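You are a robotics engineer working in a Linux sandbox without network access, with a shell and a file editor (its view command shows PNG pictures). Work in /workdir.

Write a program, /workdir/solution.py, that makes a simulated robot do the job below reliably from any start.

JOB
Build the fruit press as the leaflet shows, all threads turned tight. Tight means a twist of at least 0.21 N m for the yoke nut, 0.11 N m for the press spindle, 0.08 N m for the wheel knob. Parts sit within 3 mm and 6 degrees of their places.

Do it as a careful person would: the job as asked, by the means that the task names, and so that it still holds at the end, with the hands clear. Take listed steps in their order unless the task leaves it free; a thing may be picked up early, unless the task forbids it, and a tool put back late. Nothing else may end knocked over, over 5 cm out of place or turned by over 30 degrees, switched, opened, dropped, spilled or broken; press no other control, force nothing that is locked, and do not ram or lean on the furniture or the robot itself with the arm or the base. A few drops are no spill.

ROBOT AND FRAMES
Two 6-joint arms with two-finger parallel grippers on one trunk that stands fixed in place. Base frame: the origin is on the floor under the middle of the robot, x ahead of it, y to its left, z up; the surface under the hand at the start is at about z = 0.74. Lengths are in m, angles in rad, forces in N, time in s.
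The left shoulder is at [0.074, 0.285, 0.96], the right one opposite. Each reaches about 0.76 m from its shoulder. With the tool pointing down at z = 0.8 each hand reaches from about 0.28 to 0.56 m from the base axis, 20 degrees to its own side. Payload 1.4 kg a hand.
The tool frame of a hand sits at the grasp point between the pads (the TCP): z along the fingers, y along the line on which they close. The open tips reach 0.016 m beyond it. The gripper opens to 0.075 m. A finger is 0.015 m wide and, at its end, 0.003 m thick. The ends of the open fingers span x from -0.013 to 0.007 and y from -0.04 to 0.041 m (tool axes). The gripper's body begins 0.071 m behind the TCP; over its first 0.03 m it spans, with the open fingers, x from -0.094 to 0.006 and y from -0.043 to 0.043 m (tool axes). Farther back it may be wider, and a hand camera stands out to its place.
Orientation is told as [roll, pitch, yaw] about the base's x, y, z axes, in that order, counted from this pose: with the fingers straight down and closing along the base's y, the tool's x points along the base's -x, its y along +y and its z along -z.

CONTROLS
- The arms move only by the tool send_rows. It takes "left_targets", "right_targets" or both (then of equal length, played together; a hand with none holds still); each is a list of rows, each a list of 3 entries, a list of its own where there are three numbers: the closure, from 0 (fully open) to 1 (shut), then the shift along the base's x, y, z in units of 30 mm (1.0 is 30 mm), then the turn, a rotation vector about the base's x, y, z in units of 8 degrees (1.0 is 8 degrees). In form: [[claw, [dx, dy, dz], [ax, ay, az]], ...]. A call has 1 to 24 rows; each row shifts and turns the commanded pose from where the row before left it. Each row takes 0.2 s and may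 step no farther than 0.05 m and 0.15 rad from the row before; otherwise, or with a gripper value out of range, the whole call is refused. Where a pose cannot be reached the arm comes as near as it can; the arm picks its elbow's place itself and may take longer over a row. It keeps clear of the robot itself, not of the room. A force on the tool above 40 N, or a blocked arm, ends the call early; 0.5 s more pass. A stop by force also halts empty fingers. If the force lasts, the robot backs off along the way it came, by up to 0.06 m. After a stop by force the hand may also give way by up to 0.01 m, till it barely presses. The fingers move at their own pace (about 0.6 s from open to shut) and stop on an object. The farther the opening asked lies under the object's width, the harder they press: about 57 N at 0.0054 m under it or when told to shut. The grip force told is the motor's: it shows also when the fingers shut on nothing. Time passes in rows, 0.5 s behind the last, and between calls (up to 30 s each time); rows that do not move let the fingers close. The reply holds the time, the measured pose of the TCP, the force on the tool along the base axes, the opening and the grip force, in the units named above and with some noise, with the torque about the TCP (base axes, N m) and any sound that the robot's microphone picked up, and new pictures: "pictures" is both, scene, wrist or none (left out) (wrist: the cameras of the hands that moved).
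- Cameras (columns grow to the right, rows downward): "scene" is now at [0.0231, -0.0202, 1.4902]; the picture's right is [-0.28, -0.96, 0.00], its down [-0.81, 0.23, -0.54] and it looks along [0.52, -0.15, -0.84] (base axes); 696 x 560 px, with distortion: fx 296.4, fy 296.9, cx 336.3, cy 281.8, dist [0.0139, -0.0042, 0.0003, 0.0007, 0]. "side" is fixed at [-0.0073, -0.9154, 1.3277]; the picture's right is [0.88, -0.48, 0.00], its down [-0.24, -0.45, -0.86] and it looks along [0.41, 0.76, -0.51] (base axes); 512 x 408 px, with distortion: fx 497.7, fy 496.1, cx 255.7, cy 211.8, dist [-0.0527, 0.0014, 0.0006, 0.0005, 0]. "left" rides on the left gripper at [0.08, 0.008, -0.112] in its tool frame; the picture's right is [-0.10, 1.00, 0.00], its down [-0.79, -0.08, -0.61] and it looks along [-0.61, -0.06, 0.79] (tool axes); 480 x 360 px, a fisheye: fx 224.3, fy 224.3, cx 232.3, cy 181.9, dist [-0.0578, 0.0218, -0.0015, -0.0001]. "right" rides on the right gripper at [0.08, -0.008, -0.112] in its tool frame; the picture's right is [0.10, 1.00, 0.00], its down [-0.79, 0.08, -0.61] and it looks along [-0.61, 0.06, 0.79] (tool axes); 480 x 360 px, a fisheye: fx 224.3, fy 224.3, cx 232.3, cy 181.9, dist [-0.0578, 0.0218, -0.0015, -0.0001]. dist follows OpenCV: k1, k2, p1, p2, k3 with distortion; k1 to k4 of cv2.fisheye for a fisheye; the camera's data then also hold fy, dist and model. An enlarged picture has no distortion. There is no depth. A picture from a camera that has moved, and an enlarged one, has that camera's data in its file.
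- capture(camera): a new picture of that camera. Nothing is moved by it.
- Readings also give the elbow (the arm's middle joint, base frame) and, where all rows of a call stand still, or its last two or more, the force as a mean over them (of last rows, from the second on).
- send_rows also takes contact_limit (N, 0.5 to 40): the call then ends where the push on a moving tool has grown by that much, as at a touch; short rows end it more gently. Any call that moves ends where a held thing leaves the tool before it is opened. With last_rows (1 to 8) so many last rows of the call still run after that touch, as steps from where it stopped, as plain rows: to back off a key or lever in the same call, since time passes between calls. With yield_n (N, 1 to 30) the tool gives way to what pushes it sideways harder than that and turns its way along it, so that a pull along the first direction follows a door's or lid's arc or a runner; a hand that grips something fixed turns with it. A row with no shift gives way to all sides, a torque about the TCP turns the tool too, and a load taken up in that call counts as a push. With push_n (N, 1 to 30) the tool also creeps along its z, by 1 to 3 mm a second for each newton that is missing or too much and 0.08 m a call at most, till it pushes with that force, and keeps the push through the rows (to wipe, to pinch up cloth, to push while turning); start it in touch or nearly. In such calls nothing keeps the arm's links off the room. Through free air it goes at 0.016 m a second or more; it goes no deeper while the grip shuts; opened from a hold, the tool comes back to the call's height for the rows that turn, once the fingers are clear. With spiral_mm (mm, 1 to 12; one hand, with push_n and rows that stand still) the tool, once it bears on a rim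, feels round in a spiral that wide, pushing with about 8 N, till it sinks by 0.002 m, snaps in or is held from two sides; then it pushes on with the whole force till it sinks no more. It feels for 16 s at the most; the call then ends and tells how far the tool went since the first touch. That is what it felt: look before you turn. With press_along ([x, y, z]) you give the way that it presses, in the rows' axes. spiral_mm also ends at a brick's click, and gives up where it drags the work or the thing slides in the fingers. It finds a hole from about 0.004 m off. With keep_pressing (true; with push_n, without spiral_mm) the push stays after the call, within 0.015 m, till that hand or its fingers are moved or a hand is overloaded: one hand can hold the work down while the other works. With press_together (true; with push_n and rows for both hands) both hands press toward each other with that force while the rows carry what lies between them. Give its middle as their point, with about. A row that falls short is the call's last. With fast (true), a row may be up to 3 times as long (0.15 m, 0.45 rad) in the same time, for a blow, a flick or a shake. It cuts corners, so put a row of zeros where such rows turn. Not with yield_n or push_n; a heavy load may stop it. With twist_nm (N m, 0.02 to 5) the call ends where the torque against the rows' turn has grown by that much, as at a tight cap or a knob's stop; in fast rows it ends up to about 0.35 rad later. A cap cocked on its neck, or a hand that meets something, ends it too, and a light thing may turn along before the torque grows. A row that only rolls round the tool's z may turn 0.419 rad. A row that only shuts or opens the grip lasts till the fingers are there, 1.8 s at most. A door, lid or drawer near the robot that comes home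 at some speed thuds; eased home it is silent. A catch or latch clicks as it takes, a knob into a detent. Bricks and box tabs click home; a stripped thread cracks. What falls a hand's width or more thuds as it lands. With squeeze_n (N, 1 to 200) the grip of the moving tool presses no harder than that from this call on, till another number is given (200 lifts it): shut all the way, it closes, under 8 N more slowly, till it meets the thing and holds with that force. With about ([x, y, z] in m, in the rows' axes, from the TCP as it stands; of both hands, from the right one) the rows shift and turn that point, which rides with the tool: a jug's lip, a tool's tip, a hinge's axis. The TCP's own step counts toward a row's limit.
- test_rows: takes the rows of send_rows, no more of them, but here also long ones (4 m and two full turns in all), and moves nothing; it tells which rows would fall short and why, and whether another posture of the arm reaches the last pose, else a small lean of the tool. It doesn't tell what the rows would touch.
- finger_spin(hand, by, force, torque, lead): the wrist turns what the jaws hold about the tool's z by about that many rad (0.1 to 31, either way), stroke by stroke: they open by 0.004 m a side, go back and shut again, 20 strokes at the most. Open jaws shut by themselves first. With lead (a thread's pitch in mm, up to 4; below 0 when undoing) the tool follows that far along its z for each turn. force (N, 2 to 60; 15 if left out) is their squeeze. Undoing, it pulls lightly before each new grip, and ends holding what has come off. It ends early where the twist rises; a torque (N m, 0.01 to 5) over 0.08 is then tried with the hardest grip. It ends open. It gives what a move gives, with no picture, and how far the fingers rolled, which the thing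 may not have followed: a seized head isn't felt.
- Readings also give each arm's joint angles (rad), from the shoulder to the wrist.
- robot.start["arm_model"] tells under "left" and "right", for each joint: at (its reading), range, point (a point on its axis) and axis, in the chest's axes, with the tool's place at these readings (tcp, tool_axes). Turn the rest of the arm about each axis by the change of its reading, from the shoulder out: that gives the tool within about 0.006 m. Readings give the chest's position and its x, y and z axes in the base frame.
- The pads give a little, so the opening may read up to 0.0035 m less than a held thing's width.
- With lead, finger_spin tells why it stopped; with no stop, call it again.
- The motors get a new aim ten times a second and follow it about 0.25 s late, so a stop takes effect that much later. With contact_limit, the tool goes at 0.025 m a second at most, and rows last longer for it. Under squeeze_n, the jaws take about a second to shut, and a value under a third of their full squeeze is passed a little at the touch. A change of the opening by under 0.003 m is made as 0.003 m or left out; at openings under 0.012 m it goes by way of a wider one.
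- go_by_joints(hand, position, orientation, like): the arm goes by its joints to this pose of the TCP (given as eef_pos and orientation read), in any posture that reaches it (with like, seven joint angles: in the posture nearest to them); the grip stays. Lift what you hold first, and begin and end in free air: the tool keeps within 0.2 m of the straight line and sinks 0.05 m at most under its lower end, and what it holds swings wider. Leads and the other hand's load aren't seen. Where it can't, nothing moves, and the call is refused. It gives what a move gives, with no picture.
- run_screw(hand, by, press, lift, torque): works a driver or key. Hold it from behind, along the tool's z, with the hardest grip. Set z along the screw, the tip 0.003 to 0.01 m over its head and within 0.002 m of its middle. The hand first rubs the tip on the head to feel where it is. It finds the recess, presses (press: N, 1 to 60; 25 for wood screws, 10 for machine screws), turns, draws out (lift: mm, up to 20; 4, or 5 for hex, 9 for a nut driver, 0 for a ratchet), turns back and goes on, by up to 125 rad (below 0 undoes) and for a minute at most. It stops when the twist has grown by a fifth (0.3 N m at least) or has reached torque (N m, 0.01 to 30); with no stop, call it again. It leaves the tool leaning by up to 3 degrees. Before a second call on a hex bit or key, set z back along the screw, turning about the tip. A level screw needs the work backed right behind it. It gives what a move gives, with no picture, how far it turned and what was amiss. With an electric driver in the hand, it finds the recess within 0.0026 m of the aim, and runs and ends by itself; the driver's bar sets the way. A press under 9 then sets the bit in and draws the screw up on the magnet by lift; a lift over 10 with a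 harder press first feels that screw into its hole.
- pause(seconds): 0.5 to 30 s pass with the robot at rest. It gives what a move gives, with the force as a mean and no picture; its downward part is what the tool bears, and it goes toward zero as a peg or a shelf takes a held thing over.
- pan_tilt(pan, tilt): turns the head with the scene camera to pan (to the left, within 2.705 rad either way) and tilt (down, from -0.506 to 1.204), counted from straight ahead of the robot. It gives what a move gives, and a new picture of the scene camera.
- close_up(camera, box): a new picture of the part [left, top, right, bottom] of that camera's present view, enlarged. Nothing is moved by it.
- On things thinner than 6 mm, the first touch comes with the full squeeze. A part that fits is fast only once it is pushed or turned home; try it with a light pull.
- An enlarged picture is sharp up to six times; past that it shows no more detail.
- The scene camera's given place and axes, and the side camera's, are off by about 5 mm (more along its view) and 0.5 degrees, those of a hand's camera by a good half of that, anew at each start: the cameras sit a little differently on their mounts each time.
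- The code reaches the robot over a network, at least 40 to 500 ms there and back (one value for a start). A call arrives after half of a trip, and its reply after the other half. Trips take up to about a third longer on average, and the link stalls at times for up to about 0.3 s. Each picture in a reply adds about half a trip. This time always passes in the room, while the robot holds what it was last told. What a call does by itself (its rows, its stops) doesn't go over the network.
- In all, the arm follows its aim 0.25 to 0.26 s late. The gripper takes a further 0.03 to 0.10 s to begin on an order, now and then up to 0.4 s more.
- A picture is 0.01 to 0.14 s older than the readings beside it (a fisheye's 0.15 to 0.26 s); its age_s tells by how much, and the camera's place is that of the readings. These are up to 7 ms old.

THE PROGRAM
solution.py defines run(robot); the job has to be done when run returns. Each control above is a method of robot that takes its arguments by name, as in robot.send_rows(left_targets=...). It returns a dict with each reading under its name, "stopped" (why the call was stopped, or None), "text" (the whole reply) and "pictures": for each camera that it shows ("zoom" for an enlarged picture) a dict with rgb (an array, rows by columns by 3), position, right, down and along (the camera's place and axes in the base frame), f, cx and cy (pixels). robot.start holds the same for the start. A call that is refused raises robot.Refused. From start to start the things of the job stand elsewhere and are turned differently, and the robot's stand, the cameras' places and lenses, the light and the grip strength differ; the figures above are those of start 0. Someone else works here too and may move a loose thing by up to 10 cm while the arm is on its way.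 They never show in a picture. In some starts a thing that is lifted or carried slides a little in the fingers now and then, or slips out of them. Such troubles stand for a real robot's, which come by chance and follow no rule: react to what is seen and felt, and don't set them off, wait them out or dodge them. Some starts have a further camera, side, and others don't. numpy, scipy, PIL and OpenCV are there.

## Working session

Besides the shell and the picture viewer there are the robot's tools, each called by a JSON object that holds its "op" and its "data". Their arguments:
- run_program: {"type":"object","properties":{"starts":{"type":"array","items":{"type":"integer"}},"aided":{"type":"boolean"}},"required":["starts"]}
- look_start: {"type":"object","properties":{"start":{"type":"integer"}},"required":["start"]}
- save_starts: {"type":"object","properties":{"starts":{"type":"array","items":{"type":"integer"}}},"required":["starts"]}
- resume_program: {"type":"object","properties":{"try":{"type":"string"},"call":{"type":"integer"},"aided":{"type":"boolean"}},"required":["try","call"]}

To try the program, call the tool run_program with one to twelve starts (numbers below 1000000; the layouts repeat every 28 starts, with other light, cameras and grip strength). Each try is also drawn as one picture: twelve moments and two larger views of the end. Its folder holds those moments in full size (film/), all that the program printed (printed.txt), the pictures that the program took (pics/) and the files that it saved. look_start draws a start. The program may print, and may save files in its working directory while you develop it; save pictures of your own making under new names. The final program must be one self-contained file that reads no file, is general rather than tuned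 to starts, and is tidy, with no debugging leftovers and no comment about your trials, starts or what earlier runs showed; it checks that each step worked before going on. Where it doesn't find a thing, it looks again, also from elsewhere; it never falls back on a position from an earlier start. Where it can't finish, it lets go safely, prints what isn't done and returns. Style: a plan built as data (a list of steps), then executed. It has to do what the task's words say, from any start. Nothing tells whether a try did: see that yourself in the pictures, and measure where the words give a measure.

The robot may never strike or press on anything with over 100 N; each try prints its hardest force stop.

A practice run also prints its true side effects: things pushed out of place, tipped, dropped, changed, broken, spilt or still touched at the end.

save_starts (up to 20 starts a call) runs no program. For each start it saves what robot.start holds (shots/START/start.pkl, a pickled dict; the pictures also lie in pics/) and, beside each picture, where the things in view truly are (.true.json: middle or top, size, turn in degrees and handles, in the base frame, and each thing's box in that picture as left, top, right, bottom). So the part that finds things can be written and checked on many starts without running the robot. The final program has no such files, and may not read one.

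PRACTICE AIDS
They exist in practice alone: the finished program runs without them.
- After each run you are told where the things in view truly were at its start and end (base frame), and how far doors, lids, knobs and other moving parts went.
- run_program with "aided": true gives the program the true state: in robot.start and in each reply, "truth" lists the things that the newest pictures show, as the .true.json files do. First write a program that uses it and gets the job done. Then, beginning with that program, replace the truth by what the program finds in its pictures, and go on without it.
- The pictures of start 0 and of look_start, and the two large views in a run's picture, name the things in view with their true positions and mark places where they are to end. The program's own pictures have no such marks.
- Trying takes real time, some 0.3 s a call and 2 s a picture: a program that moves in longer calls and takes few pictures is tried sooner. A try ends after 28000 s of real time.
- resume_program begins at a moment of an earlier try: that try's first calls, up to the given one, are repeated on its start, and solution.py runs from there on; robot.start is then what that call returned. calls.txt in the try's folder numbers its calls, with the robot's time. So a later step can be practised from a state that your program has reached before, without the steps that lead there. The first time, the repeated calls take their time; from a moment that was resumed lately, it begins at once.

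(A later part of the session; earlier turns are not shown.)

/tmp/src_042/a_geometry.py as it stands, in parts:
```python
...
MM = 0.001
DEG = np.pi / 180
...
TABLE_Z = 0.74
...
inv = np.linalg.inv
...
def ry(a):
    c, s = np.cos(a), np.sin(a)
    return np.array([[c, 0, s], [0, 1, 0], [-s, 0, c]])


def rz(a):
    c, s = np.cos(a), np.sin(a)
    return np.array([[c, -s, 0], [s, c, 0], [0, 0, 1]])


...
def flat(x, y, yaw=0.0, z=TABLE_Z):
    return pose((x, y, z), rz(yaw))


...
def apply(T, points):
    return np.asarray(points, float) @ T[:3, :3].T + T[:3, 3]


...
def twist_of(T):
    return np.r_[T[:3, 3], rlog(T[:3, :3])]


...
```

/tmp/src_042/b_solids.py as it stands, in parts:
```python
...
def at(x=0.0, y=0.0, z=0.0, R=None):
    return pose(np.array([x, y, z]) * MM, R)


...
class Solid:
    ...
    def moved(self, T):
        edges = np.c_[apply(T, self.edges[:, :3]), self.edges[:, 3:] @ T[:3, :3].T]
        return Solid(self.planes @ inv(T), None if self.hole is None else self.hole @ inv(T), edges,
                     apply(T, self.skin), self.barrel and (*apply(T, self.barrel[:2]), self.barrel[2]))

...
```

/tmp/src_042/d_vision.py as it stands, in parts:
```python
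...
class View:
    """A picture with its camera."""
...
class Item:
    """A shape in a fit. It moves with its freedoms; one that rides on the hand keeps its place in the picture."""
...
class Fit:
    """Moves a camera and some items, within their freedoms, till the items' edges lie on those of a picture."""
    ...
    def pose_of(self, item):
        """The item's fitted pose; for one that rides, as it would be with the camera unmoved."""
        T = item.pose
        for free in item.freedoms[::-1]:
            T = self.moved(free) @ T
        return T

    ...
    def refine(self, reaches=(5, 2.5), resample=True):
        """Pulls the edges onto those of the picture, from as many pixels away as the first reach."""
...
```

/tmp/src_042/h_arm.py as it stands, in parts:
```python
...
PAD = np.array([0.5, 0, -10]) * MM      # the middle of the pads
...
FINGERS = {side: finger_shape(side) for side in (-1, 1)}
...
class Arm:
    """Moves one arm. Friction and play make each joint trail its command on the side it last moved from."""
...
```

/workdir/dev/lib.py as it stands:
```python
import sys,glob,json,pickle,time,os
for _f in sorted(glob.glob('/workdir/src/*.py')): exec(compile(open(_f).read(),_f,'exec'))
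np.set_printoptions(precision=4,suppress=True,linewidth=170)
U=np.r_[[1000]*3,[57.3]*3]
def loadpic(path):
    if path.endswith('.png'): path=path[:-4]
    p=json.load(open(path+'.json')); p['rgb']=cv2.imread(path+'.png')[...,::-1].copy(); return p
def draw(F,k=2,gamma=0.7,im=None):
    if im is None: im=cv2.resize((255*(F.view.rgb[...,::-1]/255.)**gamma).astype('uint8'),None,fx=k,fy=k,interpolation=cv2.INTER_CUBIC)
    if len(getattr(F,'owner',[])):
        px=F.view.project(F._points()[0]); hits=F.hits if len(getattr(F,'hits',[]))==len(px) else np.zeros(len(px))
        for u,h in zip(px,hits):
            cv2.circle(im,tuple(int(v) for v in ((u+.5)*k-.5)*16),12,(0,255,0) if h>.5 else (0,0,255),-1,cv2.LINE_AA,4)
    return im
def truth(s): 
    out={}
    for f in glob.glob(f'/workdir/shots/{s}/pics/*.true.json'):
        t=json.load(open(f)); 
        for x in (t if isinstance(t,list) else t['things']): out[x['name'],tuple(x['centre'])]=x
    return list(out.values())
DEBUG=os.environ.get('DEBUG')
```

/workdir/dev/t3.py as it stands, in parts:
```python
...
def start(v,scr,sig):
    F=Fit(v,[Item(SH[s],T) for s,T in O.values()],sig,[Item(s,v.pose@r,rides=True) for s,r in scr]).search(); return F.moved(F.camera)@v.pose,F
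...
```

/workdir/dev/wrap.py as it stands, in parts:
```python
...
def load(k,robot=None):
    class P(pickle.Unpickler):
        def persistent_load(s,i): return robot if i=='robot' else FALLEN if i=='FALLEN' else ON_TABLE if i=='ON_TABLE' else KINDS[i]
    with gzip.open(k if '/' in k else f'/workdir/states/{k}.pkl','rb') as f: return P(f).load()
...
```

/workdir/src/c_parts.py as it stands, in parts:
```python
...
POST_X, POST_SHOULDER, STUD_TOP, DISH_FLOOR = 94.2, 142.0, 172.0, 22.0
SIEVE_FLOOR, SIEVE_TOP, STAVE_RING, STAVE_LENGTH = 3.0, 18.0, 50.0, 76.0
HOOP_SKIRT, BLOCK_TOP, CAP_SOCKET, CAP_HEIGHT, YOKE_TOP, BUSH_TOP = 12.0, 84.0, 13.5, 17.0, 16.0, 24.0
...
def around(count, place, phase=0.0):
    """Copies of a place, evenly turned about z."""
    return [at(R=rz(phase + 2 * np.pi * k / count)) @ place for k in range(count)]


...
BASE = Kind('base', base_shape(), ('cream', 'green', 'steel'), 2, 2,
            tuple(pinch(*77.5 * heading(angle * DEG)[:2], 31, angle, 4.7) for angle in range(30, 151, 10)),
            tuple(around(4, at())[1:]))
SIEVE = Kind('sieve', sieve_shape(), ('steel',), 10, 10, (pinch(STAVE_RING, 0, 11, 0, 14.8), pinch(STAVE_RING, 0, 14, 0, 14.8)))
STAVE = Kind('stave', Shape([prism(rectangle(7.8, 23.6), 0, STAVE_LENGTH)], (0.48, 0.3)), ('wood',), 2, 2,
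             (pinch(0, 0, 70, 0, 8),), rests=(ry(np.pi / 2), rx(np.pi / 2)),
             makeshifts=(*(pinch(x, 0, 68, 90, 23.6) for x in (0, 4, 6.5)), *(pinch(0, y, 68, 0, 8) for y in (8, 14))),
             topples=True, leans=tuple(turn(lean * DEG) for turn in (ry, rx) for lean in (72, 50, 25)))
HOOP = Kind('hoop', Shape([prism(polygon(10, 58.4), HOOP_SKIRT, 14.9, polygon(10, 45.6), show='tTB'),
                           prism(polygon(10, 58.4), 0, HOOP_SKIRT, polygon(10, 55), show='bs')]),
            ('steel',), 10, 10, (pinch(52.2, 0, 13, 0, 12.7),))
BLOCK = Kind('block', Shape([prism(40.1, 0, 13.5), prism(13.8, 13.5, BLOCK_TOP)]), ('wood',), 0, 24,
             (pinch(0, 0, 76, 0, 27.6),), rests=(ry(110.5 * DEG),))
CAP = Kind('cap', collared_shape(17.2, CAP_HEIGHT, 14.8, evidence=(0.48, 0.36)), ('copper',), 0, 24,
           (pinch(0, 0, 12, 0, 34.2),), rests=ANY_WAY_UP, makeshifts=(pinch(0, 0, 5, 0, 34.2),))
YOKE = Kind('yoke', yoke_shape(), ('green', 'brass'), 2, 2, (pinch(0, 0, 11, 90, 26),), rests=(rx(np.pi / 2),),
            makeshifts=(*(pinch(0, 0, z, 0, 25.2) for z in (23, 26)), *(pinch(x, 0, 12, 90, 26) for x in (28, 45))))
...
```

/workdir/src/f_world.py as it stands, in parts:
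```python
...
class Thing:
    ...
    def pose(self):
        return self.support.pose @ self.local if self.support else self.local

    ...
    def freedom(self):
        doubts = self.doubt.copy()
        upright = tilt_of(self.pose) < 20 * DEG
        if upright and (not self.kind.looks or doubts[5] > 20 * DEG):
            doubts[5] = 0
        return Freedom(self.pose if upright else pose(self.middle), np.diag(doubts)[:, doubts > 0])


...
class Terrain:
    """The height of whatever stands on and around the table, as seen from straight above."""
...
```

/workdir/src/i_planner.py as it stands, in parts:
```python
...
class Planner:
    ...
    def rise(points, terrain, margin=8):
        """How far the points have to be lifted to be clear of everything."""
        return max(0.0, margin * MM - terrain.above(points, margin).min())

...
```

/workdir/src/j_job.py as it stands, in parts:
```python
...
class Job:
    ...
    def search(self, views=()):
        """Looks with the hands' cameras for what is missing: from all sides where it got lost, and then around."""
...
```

```bash
cd /workdir/dev; cat > y1.py <<'E'
from lib import *
d='/workdir/runs/043_start124/pics/'
def pic(n): return loadpic(glob.glob(f'{d}{n:03d}_*.png')[0])
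B=flat(0.367,0.065,-46*DEG); B[2,3]=TABLE_Z
SV=B@at(z=DISH_FLOOR,R=rz(-36*DEG)); 
def things():
    out=[(BASE.shape,B),(SIEVE.shape,SV),(HOOP.shape,SV@at(z=SIEVE_FLOOR+STAVE_LENGTH-HOOP_SKIRT)),(BLOCK.shape,SV@at(z=3)),(CAP.shape,SV@at(z=3+BLOCK_TOP-CAP_SOCKET))]
    return out+[(STAVE.shape,SV@p) for p in around(10,at(STAVE_RING,z=3))]
ims=[]
for n in map(int,sys.argv[1:]):
    p=pic(n); v=View(p); hand='right' if n<560 else 'left'
    st=pickle.load(open('/workdir/shots/12/start.pkl','rb'))
    class R: start=st
    arm=Arm(R,hand); H=v.pose@inv(arm.told_mount)
    fing=[Item(FINGERS[s],H@pose((0,s*0.0125,0)),rides=True) for s in FINGERS]
    # yoke in the hand
    best=None
    for tilt in np.arange(-60,61,5)*DEG:
        hold=inv(at(0,0,11)@at(R=ry(-tilt))@pose(-PAD))
        it=Item(YOKE.shape,H@hold,(freedom(H@pose(PAD),(2.5,1.5,2.5),(1.5,2,1.5)),)); f=Fit(v,[it],None,fing).search(2,3000)
        if it.seen>50 and (best is None or f.score>best[0]): best=(f.score,f.pose_of(it),it,tilt)
    Y=best[1]; scr=fing+[Item(YOKE.shape,Y,rides=True)]
    # camera: start with yoke over the posts
    bestc=None
    for h in (30,40,50):
        goal=B@at(z=POST_SHOULDER+h); 
        if (inv(goal)@Y)[0,0]<0: goal=goal@at(R=rz(np.pi))
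        for mode in (0,1):
            mv=goal@inv(Y) if mode==0 else pose(goal[:3,3]-Y[:3,3])
            v2=View(p); v2.pose=mv@v.pose
            its=[Item(s,T) for s,T in things()]; cam=freedom(mv@Y,(4,4,6),(2,3,2))
            f=Fit(v2,its,cam,[Item(i.shape,mv@i.pose,rides=True) for i in scr]).search()
            if bestc is None or f.score>bestc[0]: bestc=(f.score,f,f.moved(cam)@mv,its)
    _,f,mv,its=bestc; Yt=mv@Y; rel=inv(B)@Yt
    ends=apply(rel,np.array([[-POST_X,0,0],[POST_X,0,0]])*MM)*1e3; ends=ends[np.argsort(ends[:,0])]-[[-POST_X,0,STUD_TOP],[POST_X,0,STUD_TOP]]
    hold=inv(H)@Y
    print(n,'yoke',f'{best[2].seen}/{best[2].match:.2f}','pad in yoke',np.round(apply(inv(hold),PAD)*1e3,1),'tilt',round(np.degrees(np.arctan2(hold[0,2],hold[2,2])),1),'base',f'{its[0].seen}/{its[0].match:.2f} all {f.match:.2f}','near',ends[0].round(1),'far',ends[1].round(1),'corr',(twist_of(inv(H)@mv@H)*U).round(1))
    im=draw(f,1.3); fy=Fit(v,[Item(YOKE.shape,Y)],None,fing).refine((2,)); im=draw(fy,1.3,im=im); ims.append(cv2.resize(im,(640,640)))
ims+=[ims[0]*0]*(len(ims)%2); cv2.imwrite('../v/a.png',np.vstack([np.hstack(ims[k:k+2]) for k in range(0,min(4,len(ims)),2)]))
E
export OMP_NUM_THREADS=1 OPENBLAS_NUM_THREADS=1; python3 y1.py 514 519 570 575 524 529 610 580
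```

```text
514 yoke 369/0.78 pad in yoke [-0.4  0.1  9.8] tilt 0.3 base 593/0.71 all 0.65 near [ 2.5 -0.1 -3.6] far [ 2.5 -3.5  0.1] corr [ 2.1  0.1 -0.2 -0.8 -2.5  0.8]
519 yoke 369/0.76 pad in yoke [-0.5  0.1  9.7] tilt -0.3 base 573/0.72 all 0.66 near [ 2.8  0.2 -4.3] far [ 2.7 -3.6  0.6] corr [ 2.4  0.   1.2 -0.8 -2.5  0.6]
570 yoke 438/0.84 pad in yoke [-0.1 -1.3  8.6] tilt 29.1 base 405/0.74 all 0.59 near [-13.5  -5.3   4.3] far [-14.5   0.4 -14.3] corr [ 9.  -7.8 -4.9  2.8 -0.8 -1.7]
575 yoke 401/0.77 pad in yoke [ 1.3 -1.3  8.6] tilt 37.2 base 312/0.75 all 0.67 near [-18.   -1.2   1.1] far [-20.2   0.3 -27.5] corr [ 2.9 -4.5 -2.5  1.7 -2.8 -2.8]
524 yoke 377/0.74 pad in yoke [-0.5  0.1  9.8] tilt -0.6 base 574/0.70 all 0.65 near [ 2.7  0.5 -4.1] far [ 2.6 -3.4  0.4] corr [ 2.3 -0.1  1.2 -0.8 -2.5  0.6]
529 yoke 368/0.74 pad in yoke [-0.5  0.1  9.8] tilt -1.6 base 575/0.70 all 0.64 near [ 2.7  1.8 -4.4] far [ 2.5 -3.6  0.9] corr [ 2.5 -0.3  1.4 -0.8 -2.5  0.4]
610 yoke 443/0.83 pad in yoke [-0.1 -1.3  7.4] tilt 28.2 base 385/0.73 all 0.64 near [-17.4  -3.9  -0.8] far [-17.7  -3.6 -11. ] corr [ 4.3 -4.7 -3.1  1.3 -2.6 -3. ]
580 yoke 322/0.82 pad in yoke [ 2.6 -1.3  8.9] tilt 45.2 base 294/0.41 all 0.44 near [-14.    7.2  -0.4] far [-16.    3.5 -27.9] corr [ 6.1  3.5 -3.9 -2.3 -2.9 -1.7]
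```

View /workdir/v/a.png

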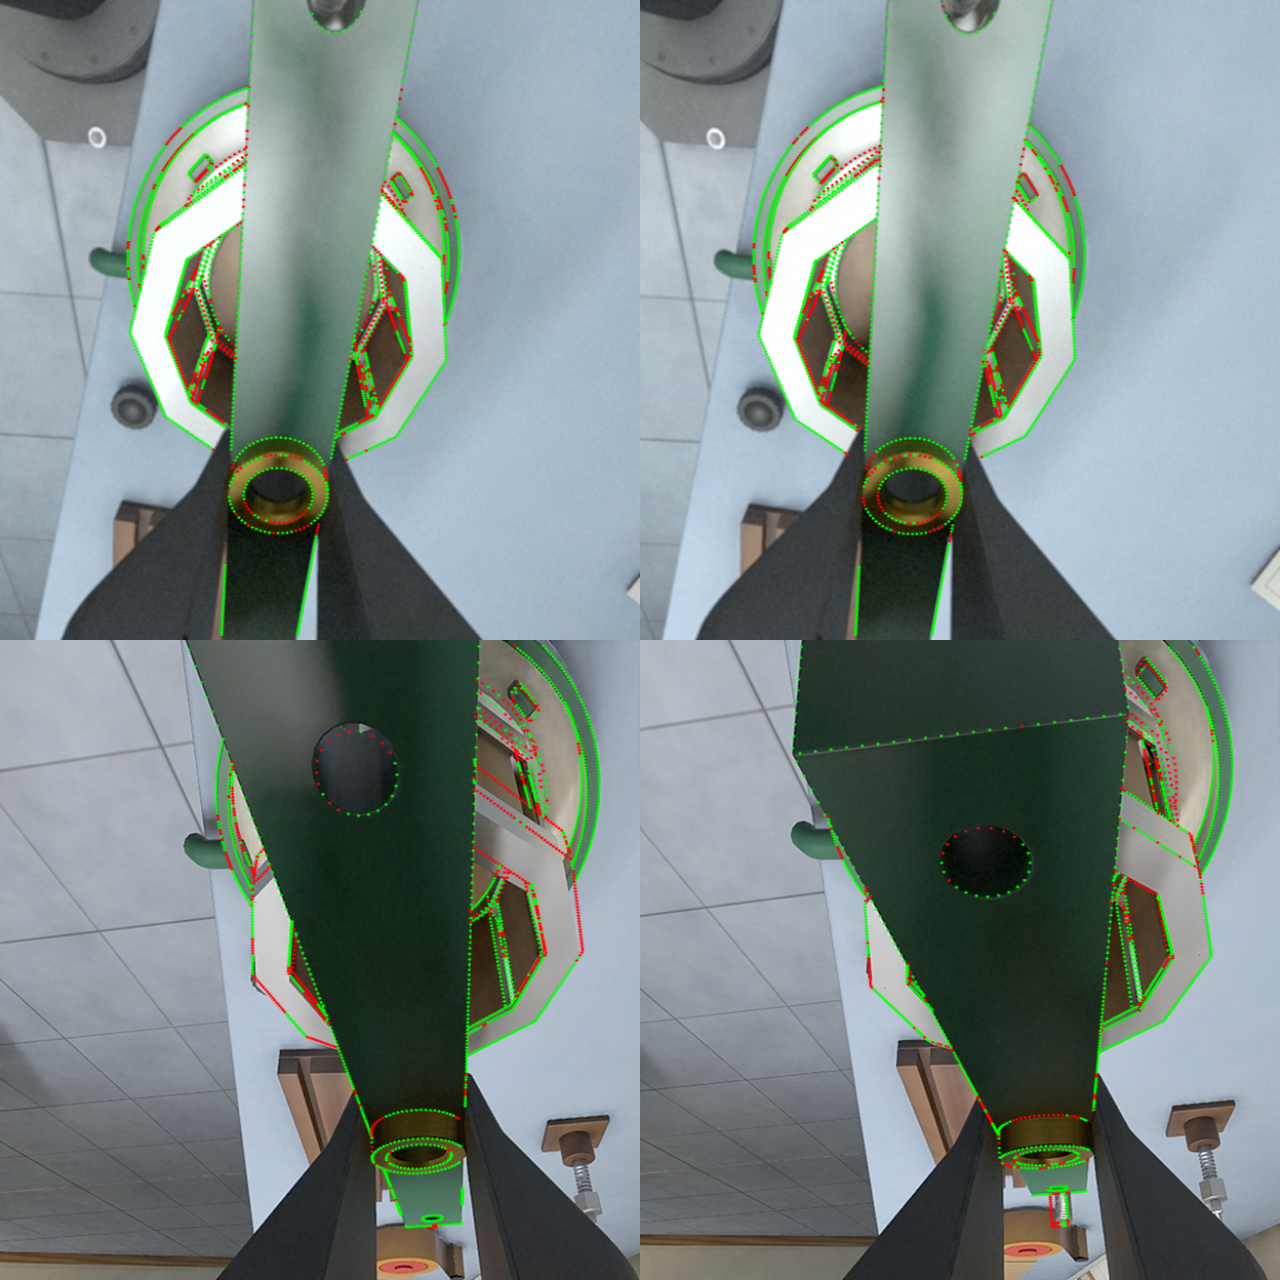

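```bash
cd /workdir/dev; cat > y2.py <<'E'
from lib import *
rng=np.random.default_rng(0); out=[]
for yaw in np.r_[np.arange(-180,0,7.5),-46,-46,-46,-46,-45,-47]:
    B=flat(0.367+rng.uniform(0,.001),0.065+rng.uniform(0,.001),yaw*DEG); B[2,3]=TABLE_Z
    T=Terrain(np.zeros(Terrain.CELLS,np.int16),[(BASE.shape,B)])
    out.append(f'{yaw:.0f}:{Planner.rise(apply(B@at(z=POST_SHOULDER),YOKE.shape.skin),T)*1e3:.0f}')
print(*out)
s=YOKE.shape.skin*1e3; print(len(s)); print(s[(np.abs(s[:,0]-94)<20)&(s[:,2]<1)].round(1).tolist())
E
python3 y2.py; cat ../src/b_solids.py
```

```text
-180:8 -172:8 -165:8 -158:8 -150:8 -142:8 -135:8 -128:8 -120:8 -112:8 -105:8 -98:8 -90:8 -82:8 -75:8 -68:8 -60:8 -52:8 -45:8 -38:8 -30:8 -22:8 -15:8 -8:8 -46:8 -46:8 -46:8 -46:8 -45:8 -47:8
646
[[106.5, 13.0, 0.0], [102.9, 13.0, 0.0], [99.3, 13.0, 0.0], [95.7, 13.0, 0.0], [92.1, 13.0, 0.0], [88.5, 13.0, 0.0], [84.9, 13.0, 0.0], [81.3, 13.0, 0.0], [77.7, 13.0, 0.0], [74.0, 13.0, 0.0], [76.4, -13.0, 0.0], [80.1, -13.0, 0.0], [83.7, -13.0, 0.0], [87.3, -13.0, 0.0], [90.9, -13.0, 0.0], [94.5, -13.0, 0.0], [98.1, -13.0, 0.0], [101.7, -13.0, 0.0], [105.3, -13.0, 0.0], [107.2, -11.1, 0.0], [107.2, -7.4, 0.0], [107.2, -3.7, 0.0], [107.2, 0.0, 0.0], [107.2, 3.7, 0.0], [107.2, 7.4, 0.0], [107.2, 11.1, 0.0]]

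# ---------------------------------------------------------------- solid models (given in mm, kept in m)

EDGE_STEP = 1.2 * MM


def polygon(corners, apothem, phase=0.0):
    """A regular polygon; one of its sides faces the direction phase."""
    angles = phase + (np.arange(corners) + 0.5) * 2 * np.pi / corners
    return np.c_[np.cos(angles), np.sin(angles)] * apothem / np.cos(np.pi / corners)


def rectangle(length, width):
    return np.array([[1, 1], [-1, 1], [-1, -1], [1, -1]]) * [length / 2, width / 2]


def at(x=0.0, y=0.0, z=0.0, R=None):
    return pose(np.array([x, y, z]) * MM, R)


def line_points(a, b):
    count = max(1, int(norm(b - a) / EDGE_STEP))
    points = a + np.outer((np.arange(count) + 0.5) / count, b - a)
    return np.c_[points, np.tile((b - a) / norm(b - a), (count, 1))]


def outline_points(outline, z):
    if np.isscalar(outline):
        count = max(12, int(2 * np.pi * outline / EDGE_STEP))
        angles = np.arange(count) * 2 * np.pi / count
        c, s = np.cos(angles), np.sin(angles)
        return np.c_[outline * c, outline * s, np.full(count, z), -s, c, np.zeros(count)]
    corners = np.c_[outline, np.full(len(outline), z)]
    return np.vstack([line_points(a, b) for a, b in zip(corners, np.roll(corners, -1, 0))])


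def side_planes(outline, inscribed):
    if np.isscalar(outline):
        corners = 12 if outline < 10 * MM else 32
        outline = polygon(corners, outline * (np.cos(np.pi / corners) if inscribed else 1))
    along = np.roll(outline, -1, 0) - outline
    normals = np.c_[along[:, 1], -along[:, 0]] / norm(along, axis=1, keepdims=True)
    return np.c_[normals, np.zeros(len(outline)), -(normals * outline).sum(1)]


@dataclass
class Solid:
    """A convex body less an optional convex hole, both as planes (n, d) with n.p + d < 0 inside."""
    planes: np.ndarray
    hole: np.ndarray
    edges: np.ndarray        # rows of a point and a direction, on edges that show in pictures
    skin: np.ndarray         # points on its surface
    barrel: tuple = None     # ends and radius of a round side, whose outline depends on the view

    def __post_init__(self):
        self.centre = (self.skin.min(0) + self.skin.max(0)) / 2
        self.radius = norm(self.skin - self.centre, axis=1).max()

    def mark(self, radius, places):
        """Adds the edges of round holes that only need to be seen."""
        rim = outline_points(radius * MM, 0)
        self.edges = np.vstack([self.edges] + [np.c_[apply(place, rim[:, :3]), rim[:, 3:]] for place in places])

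    def moved(self, T):
        edges = np.c_[apply(T, self.edges[:, :3]), self.edges[:, 3:] @ T[:3, :3].T]
        return Solid(self.planes @ inv(T), None if self.hole is None else self.hole @ inv(T), edges,
                     apply(T, self.skin), self.barrel and (*apply(T, self.barrel[:2]), self.barrel[2]))

    def depth(self, points):
        """About how deep the points lie inside; below zero outside."""
        depth = -(points @ self.planes[:, :3].T + self.planes[:, 3]).max(1)
        return depth if self.hole is None else np.minimum(depth, (points @ self.hole[:, :3].T + self.hole[:, 3]).max(1))

    def heights(self, T, x, y):
        """With the solid at T: the height of its top over the points (x, y), or -inf where it is not."""
        def sides(planes):
            planes = planes @ inv(T)
            return x[..., None] * planes[:, 0] + y[..., None] * planes[:, 1] + planes[:, 3], planes[:, 2]
        level, slope = sides(self.planes)
        z = -level / np.where(np.abs(slope) < 1e-6, 1e-6, slope)
        top = np.where(slope > -1e-6, z, np.inf).min(-1)
        there = top > np.where(slope <= -1e-6, z, -np.inf).max(-1)
        if self.hole is not None and abs(T[2, 2]) > 0.99:
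            level, slope = sides(self.hole)
            there &= (level + np.where(there, top, 0)[..., None] * slope).max(-1) > 0
        return np.where(there, top, -np.inf)

    def hides(self, points, eye):
        """Which of the points it hides from the eye."""
        def span(planes, margin):
            start = points @ planes[:, :3].T + planes[:, 3] + margin
            rate = planes[:, :3] @ eye + planes[:, 3] + margin - start
            crossing = -start / np.where(np.abs(rate) < 1e-9, 1e-9, rate)
            return (np.where(rate <= -1e-9, crossing, 0).max(1).clip(0),
                    np.where(rate > -1e-9, crossing, 1).min(1).clip(max=1))
        enter, leave = span(self.planes, 0.15 * MM)
        inside = (leave - enter).clip(0)
        if self.hole is not None:
            hole_enter, hole_leave = span(self.hole, -0.15 * MM)
            inside -= (np.minimum(leave, hole_leave) - np.maximum(enter, hole_enter)).clip(0)
        return inside * norm(points - eye, axis=1) > 0.1 * MM


def prism(outline, z0, z1, hole=None, place=None, show='tbsTBS'):
    """An upright prism of a polygon or a circle (its radius).

    show names the edges to look for in pictures: top, bottom and side, in capitals those of the hole."""
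    z0, z1 = z0 * MM, z1 * MM
    edges, skin, barrel = [np.zeros((0, 6))], [], None
    for shape, letters in ((outline, 'tbs'), (hole, 'TBS')):
        if shape is None:
            continue
        shape = shape * MM
        edges += [outline_points(shape, z) for z, letter in zip((z1, z0), letters) if letter in show]
        skin += [outline_points(shape, z)[::3, :3] for z in np.linspace(z0, z1, 2 + int((z1 - z0) / 0.006))]
        if letters[2] in show and not np.isscalar(shape):
            edges += [line_points(np.r_[corner, z0], np.r_[corner, z1]) for corner in shape]
        elif letters[2] == 's' and 's' in show:
            barrel = (UP * z0, UP * z1, shape)
    planes = np.vstack([side_planes(outline * MM, True), [0, 0, 1, -z1], [0, 0, -1, z0]])
    solid = Solid(planes, None if hole is None else side_planes(hole * MM, False), np.vstack(edges), np.vstack(skin),
                  barrel)
    return solid if place is None else solid.moved(place)


def hull(corners):
    """The convex hull of the corners, with no edges to look for."""
    corners = np.array(corners, float) * MM
    planes = np.unique(ConvexHull(corners).equations.round(7), axis=0)
    skin = np.vstack([line_points(a, b)[::4, :3] for a, b in itertools.combinations(corners, 2)] + [corners])
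    skin = skin[(skin @ planes[:, :3].T + planes[:, 3]).max(1) > -0.2 * MM]
    skin = skin[np.unique((skin / 0.004).round(), axis=0, return_index=True)[1]]
    return Solid(planes, None, np.zeros((0, 6)), np.vstack([skin, corners]))


def wire(corners):
    """A line through the corners that shows in pictures and hides nothing."""
    edges = np.vstack([line_points(a * MM, b * MM) for a, b in zip(corners, corners[1:])])
    return Solid(np.array([[0.0, 0, 0, 1]]), None, edges, edges[:, :3])


class Shape:
    """A rigid union of solids, with its origin in the middle of its foot.

    evidence: the share of its edges that a picture has to show, in all and in the direction that shows worst."""

    def __init__(self, solids, evidence=(0.48, 0.36)):
        self.solids, self.evidence = solids, evidence
        self.edges = np.vstack([solid.edges for solid in solids])
        self.skin = np.vstack([solid.skin for solid in solids])
        self.centre = (self.skin.min(0) + self.skin.max(0)) / 2
        self.radius = norm(self.skin - self.centre, axis=1).max()
        self.height = self.skin[:, 2].max()

    def cloud(self, step):
        """Points all over its surface, about that far apart."""
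        grid = np.stack(np.meshgrid(*map(np.arange, self.skin.min(0) + 1e-4, self.skin.max(0), [step] * 3)), -1)
        grid = grid.reshape(-1, 3)
        depth = np.max([solid.depth(grid) for solid in self.solids], 0)
        points = np.vstack([self.skin[::-1], grid[(depth > 0) & (depth < step)]])
        return points[np.unique((points / step * 1.3).round(), axis=0, return_index=True)[1]]

    def lying(self, R):
        """The pose in which it lies on the ground, turned by R, with its middle over the origin."""
        skin = self.skin @ R.T
        return pose(-np.r_[(R @ self.centre)[:2], skin[:, 2].min()], R)

    def edges_from(self, eye):
        rows = [self.edges]
        for low, high, radius in (solid.barrel for solid in self.solids if solid.barrel):
            axis = (high - low) / norm(high - low)
            toward = eye - low - axis * np.dot(eye - low, axis)
            cosine = radius / max(norm(toward), 1e-9)
            if cosine < 0.7:
                toward /= norm(toward)
                for side in (-1, 1):
                    out = radius * (cosine * toward + side * np.sqrt(1 - cosine ** 2) * np.cross(axis, toward))
                    rows.append(line_points(low + out, high + out))
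        return np.vstack(rows)

    def hides(self, points, eye):
        rays = points - eye
        rays /= norm(rays, axis=1, keepdims=True)
        hidden = np.zeros(len(points), bool)

        def passing(thing, among):
            toward = thing.centre - eye
            return among[toward @ toward - (rays[among] @ toward) ** 2 < thing.radius ** 2]
        near = passing(self, np.arange(len(points)))
        for solid in self.solids if len(near) else ():
            some = passing(solid, near[~hidden[near]])
            if len(some):
                hidden[some] = solid.hides(points[some], eye)
        return hidden
```

```bash
cd /workdir; awk -F'[][]' '$2>=385 && $2<=396' runs/042_start27/log.txt | cut -c1-200; echo; awk -F'[][]' '$2>=445 && $2<=467' runs/042_start25/log.txt | cut -c1-200; for d in runs/03[3-9]_* runs/04[0-2]_*; do [ -f $d/log.txt ] && python3 dev/sm.py $d | grep -a "^[0-9]* yoke" | grep -v ">table" | cut -c1-120 | sed "s|^|${d#runs/} |"; done | tail -50
```

```text
[385]  r rows13 z19 lag (0.5 0.3 -1.7) (0.0 0.2 0.1) F (0 -1 1) M (0.04 -0.02 -0.04) w46.0
[386]  r rows1 z19 lag (0.2 -0.1 -0.6) (-0.1 -0.1 0.1) F (1 -1 1) M (-0.04 -0.04 -0.13) w25.9
[386] STATE put f7d15691634f call 386 t 727.1
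[387]  r rows4 z56 lag (0.9 0.8 -12.9) (0.6 0.3 0.1) F (-1 1 -7) M (-0.06 -0.02 -0.02) w25.9
[388]  r rows21 z191 lag (-1.0 0.9 -14.7) (0.7 1.8 -0.1) F (-2 -1 -6) M (0.01 0.01 0.00) w25.9
[389]  LOOK r corr (2.0 -0.4 -0.0) (-0.1 -0.4 0.1) base:572/69/64(-0.3 -0.4 0.0) hoop:568/76/70 sieve:237/54/47 5:80/66/63 held 427/80/78 d(0.0 -0.0 -0.1 -0.3 -0.7 -0.2) 0.4s
[390]  r rows11 z160 lag (0.5 0.6 1.8) (0.5 -0.1 0.1) F (3 1 0) M (0.23 -0.02 -0.10) w25.9
[391]  r rows2 z160 lag (0.4 0.6 1.8) (0.5 -0.1 0.1) F (2 0 0) M (0.25 -0.03 -0.07) w25.9
[392]  LOOK r corr (-0.4 -0.3 0.1) (-0.1 0.2 -0.0) base:570/72/70(-0.1 -0.1 0.0) hoop:566/74/68 sieve:282/57/46 8:127/69/60 held 428/81/80 d(-0.0 0.1 -0.0 0.1 -0.1 0.0) 0.4s
[393]  r rows1 z158 lag (0.1 -0.5 -1.3) (0.0 -0.1 -0.0) F (1 1 2) M (0.26 -0.05 -0.09) w25.9
[394]  r rows1 z158 lag (0.1 -1.3 -1.5) (0.0 0.1 -0.1) F (-0 -0 0) M (0.01 -0.01 0.01) w45.9
[395]  r rows7 z202 lag (1.6 -1.2 2.9) (0.1 -0.3 0.3) F (0 -0 -2) M (-0.01 -0.05 -0.01) w45.9
[396]  LOOK r corr (0.3 0.4 1.8) (0.2 -0.2 -0.1) yoke:538/86/84(0.6 -0.4 -1.1) base:348/68/65(0.6 -0.5 0.0) hoop:638/80/79 sieve:325/61/59 0.4s
[396] PLACED yoke (-0.1 -0.0 -1.1 -0.0 0.1 0.3)
[396] STEP screw the two nuts tight
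[396] CARRY second nut right tilt 0/0 gaps 10/10 cost 1.4 to press base (94 0 158)
[396] STATE carry 10085f2406f0 call 395 t 742.7

[445]  r rows1 z20 lag (2.0 -1.4 -0.5) (-0.1 -0.5 -0.1) F (0 1 2) M (-0.07 0.10 0.09) w25.9
[445] STATE put fa482c24d935 call 445 t 849.5
[446]  r rows4 z56 lag (-4.3 -1.1 -13.5) (-0.2 1.6 -0.2) F (-1 0 -6) M (0.01 -0.05 0.01) w25.9
[448]  r rows37 z195 lag (-0.1 1.6 -11.5) (0.3 2.1 0.4) F (0 -0 -2) M (0.10 0.03 -0.09) w25.9
[449]  LOOK r corr (1.7 1.0 -1.4) (0.1 -0.3 0.1) base:579/78/72(-0.3 -0.5 0.0) hoop:568/78/76 sieve:258/74/67 7:84/72/55 held 435/82/81 d(1.6 -0.1 -3.0 -0.4 -0.3 0.4) 0.5s
[450]  r rows11 z192 lag (2.9 -0.1 30.1) (0.0 -2.8 -0.1) F (2 2 14) M (0.08 0.15 -0.17) w25.9
[451]  r rows2 z192 lag (2.9 0.0 30.1) (0.0 -2.8 -0.1) F (1 2 13) M (0.15 0.11 -0.12) w25.9
[452]  r rows3 z192 lag (2.9 -0.3 35.9) (0.0 -3.3 -0.2) F (1 3 15) M (-0.01 0.19 -0.21) w25.9
[453]  r rows6 z193 lag (2.5 0.2 17.8) (0.1 -2.5 -0.1) F (-3 -1 -4) M (0.02 -0.01 -0.04) w25.9
[454]  LOOK r corr (-0.3 0.8 1.2) (0.1 0.1 0.0) base:598/77/76(0.2 0.0 0.0) hoop:580/77/74 sieve:289/73/70 10:58/46/42 held 438/80/74 d(0.1 0.0 -0.0 0.3 -0.2 -0.2) 0.4s
[455]  r rows9 z184 lag (0.7 0.6 22.7) (0.6 -1.4 -0.4) F (3 1 10) M (0.21 0.08 -0.12) w25.9
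[456]  r rows2 z184 lag (0.7 0.6 22.7) (0.6 -1.5 -0.4) F (2 2 10) M (0.24 0.02 -0.14) w25.9
[457]  r rows3 z184 lag (1.2 -0.6 28.5) (0.4 -2.0 -0.6) F (2 2 12) M (0.13 0.10 -0.19) w25.9
[458]  r rows6 z184 lag (-0.2 -0.9 9.0) (0.1 -0.7 -0.1) F (-3 -2 -6) M (-0.02 0.01 -0.02) w25.9
[459]  LOOK r corr (0.3 0.2 -0.1) (-0.0 0.0 -0.0) base:607/76/73(-0.6 -0.4 0.0) hoop:574/79/78 sieve:315/74/67 10:64/48/43 held 427/73/68 d(0.4 -0.1 0.2 -0.3 -5.3 0.1) 0.4s
[460]  r rows9 z164 lag (0.7 2.2 2.7) (0.8 0.6 0.3) F (2 1 1) M (0.38 -0.10 0.02) w25.9
[461]  r rows2 z164 lag (0.7 2.2 2.7) (0.8 0.6 0.3) F (2 -0 1) M (0.38 -0.06 -0.04) w25.9
[462]  LOOK r corr (0.3 -0.5 -0.5) (-0.2 -0.0 -0.1) base:569/77/74(-0.1 0.5 0.0) hoop:539/78/75 sieve:302/73/62 block:122/84/73 held 422/81/78 d(-0.1 -0.0 -0.1 -0.1 0.4 0.1) 0.4s
[463]  r rows3 z164 lag (0.8 1.7 2.9) (0.7 0.1 0.2) F (2 1 -3) M (-0.08 0.06 -0.06) w25.9
[464]  r rows1 z163 lag (-0.5 -0.0 -0.5) (-0.1 0.3 0.0) F (-2 -0 -4) M (-0.04 -0.04 -0.08) w25.9
[465]  r rows1 z164 lag (0.8 -0.3 -0.0) (0.1 -0.0 0.2) F (-1 -0 -1) M (0.05 -0.05 -0.04) w45.8
[466]  r rows7 z202 lag (1.2 0.5 4.7) (0.0 0.3 0.4) F (-0 -0 -1) M (-0.01 -0.01 -0.01) w45.8
[467]  LOOK r corr (1.3 0.1 0.9) (0.2 -0.4 -0.2) yoke:533/83/82(1.4 -0.0 -0.9) base:338/70/59(1.1 0.3 0.0) hoop:610/79/75 sieve:339/71/68 0.4s
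[467] PLACED yoke (0.0 0.3 -0.9 0.0 1.1 -0.1)
[467] STEP screw the two nuts tight
[467] CARRY first nut right tilt 0/0 gaps 10/10 cost 1.9 to press base (-94 0 158)
[467] STATE carry a426a4db8308 call 466 t 886.2
033_start0 365 yoke right 0/0 10/10 1.7 @364 put@372 calls 7+15 looks 5 (-0.3 0.3 -1.1 0.2 0.3 0.3)
033_start12 474 yoke left 10/10 10/10 1.5 @473 put@483 calls 9+9 looks 4 (0.1 -0.3 -0.4 -0.6 0.1 0.3)
034_start35 408 yoke right 0/0 10/10 2.2 @407 put@415 calls 7+15 looks 5 (-0.6 -0.4 -0.6 -0.6 0.4 -0.1)
037_start31 430 yoke right 0/0 6/10 2.5 @429 put@436 calls 6+9 looks 4 (-0.2 -0.6 -0.3 -0.1 0.2 0.1)
037_start41 459 yoke right 10/10 10/10 1.8 @458 put@466 calls 7+14 looks 5 (-0.0 -0.2 -0.3 -0.3 -0.0 -0.3)
037_start44 595 yoke right 0/0 10/10 1.6 @594 put@601 calls 6+9 looks 4 (0.1 0.2 -0.2 -1.0 0.2 0.2)
040_start102 334 yoke right 0/0 10/10 1.6 @333 put@341 calls 7+11 looks 5 (-0.3 -0.1 -0.7 0.1 0.1 0.4)
040_start39 506 yoke right 0/0 10/10 1.7 @505 put@513 calls 7+11 looks 5 (0.5 -0.1 -1.3 -0.3 0.2 -0.2)
040_start93 328 yoke right 0/0 10/10 2.1 @327 put@334 calls 6+10 looks 5 (0.0 0.1 -0.5 0.4 -0.0 0.3)
040_start98 348 yoke right 0/0 10/10 1.4 @347 put@355 calls 7+10 looks 5 (-0.2 -0.3 -0.5 -0.2 -0.1 -0.1)
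041_start20 368 yoke right 0/0 10/10 1.7 @367 put@375 calls 7+10 looks 5 (0.0 0.0 -0.7 -0.1 0.1 0.2)
041_start21 589 yoke right 10/10 10/10 2.2 @588 put@595 calls 6+10 looks 5 (-0.1 -0.3 -0.2 -0.5 -0.1 -0.3)
041_start22 401 yoke right 0/0 10/10 1.6 @400 put@408
041_start22 422 yoke right 0/0 10/10 2.1 @415 put@428 calls 6+11 looks 5 (-0.2 0.2 -0.9 0.2 0.2 0.5)
041_start23 364 yoke right 0/0 10/10 1.7 @363 put@371 calls 7+12 looks 5 (-0.3 0.1 -0.9 -0.3 0.1 0.1)
042_start24 372 yoke right 20/20 6/10 3.1 @371 put@381 calls 9+10 looks 6 (-0.4 -0.3 0.1 -0.6 -0.1 0.5)
042_start25 439 yoke right 0/0 10/10 1.7 @438 put@445 calls 6+22 looks 7 (0.0 0.3 -0.9 0.0 1.1 -0.1)
042_start26 417 yoke right 0/0 10/10 1.5 @416 put@424 calls 7+12 looks 5 (-0.5 0.1 -0.1 -0.1 -0.2 0.1)
042_start27 379 yoke right 0/0 10/10 1.4 @378 put@386 calls 7+10 looks 5 (-0.1 -0.0 -1.1 -0.0 0.1 0.3)
```

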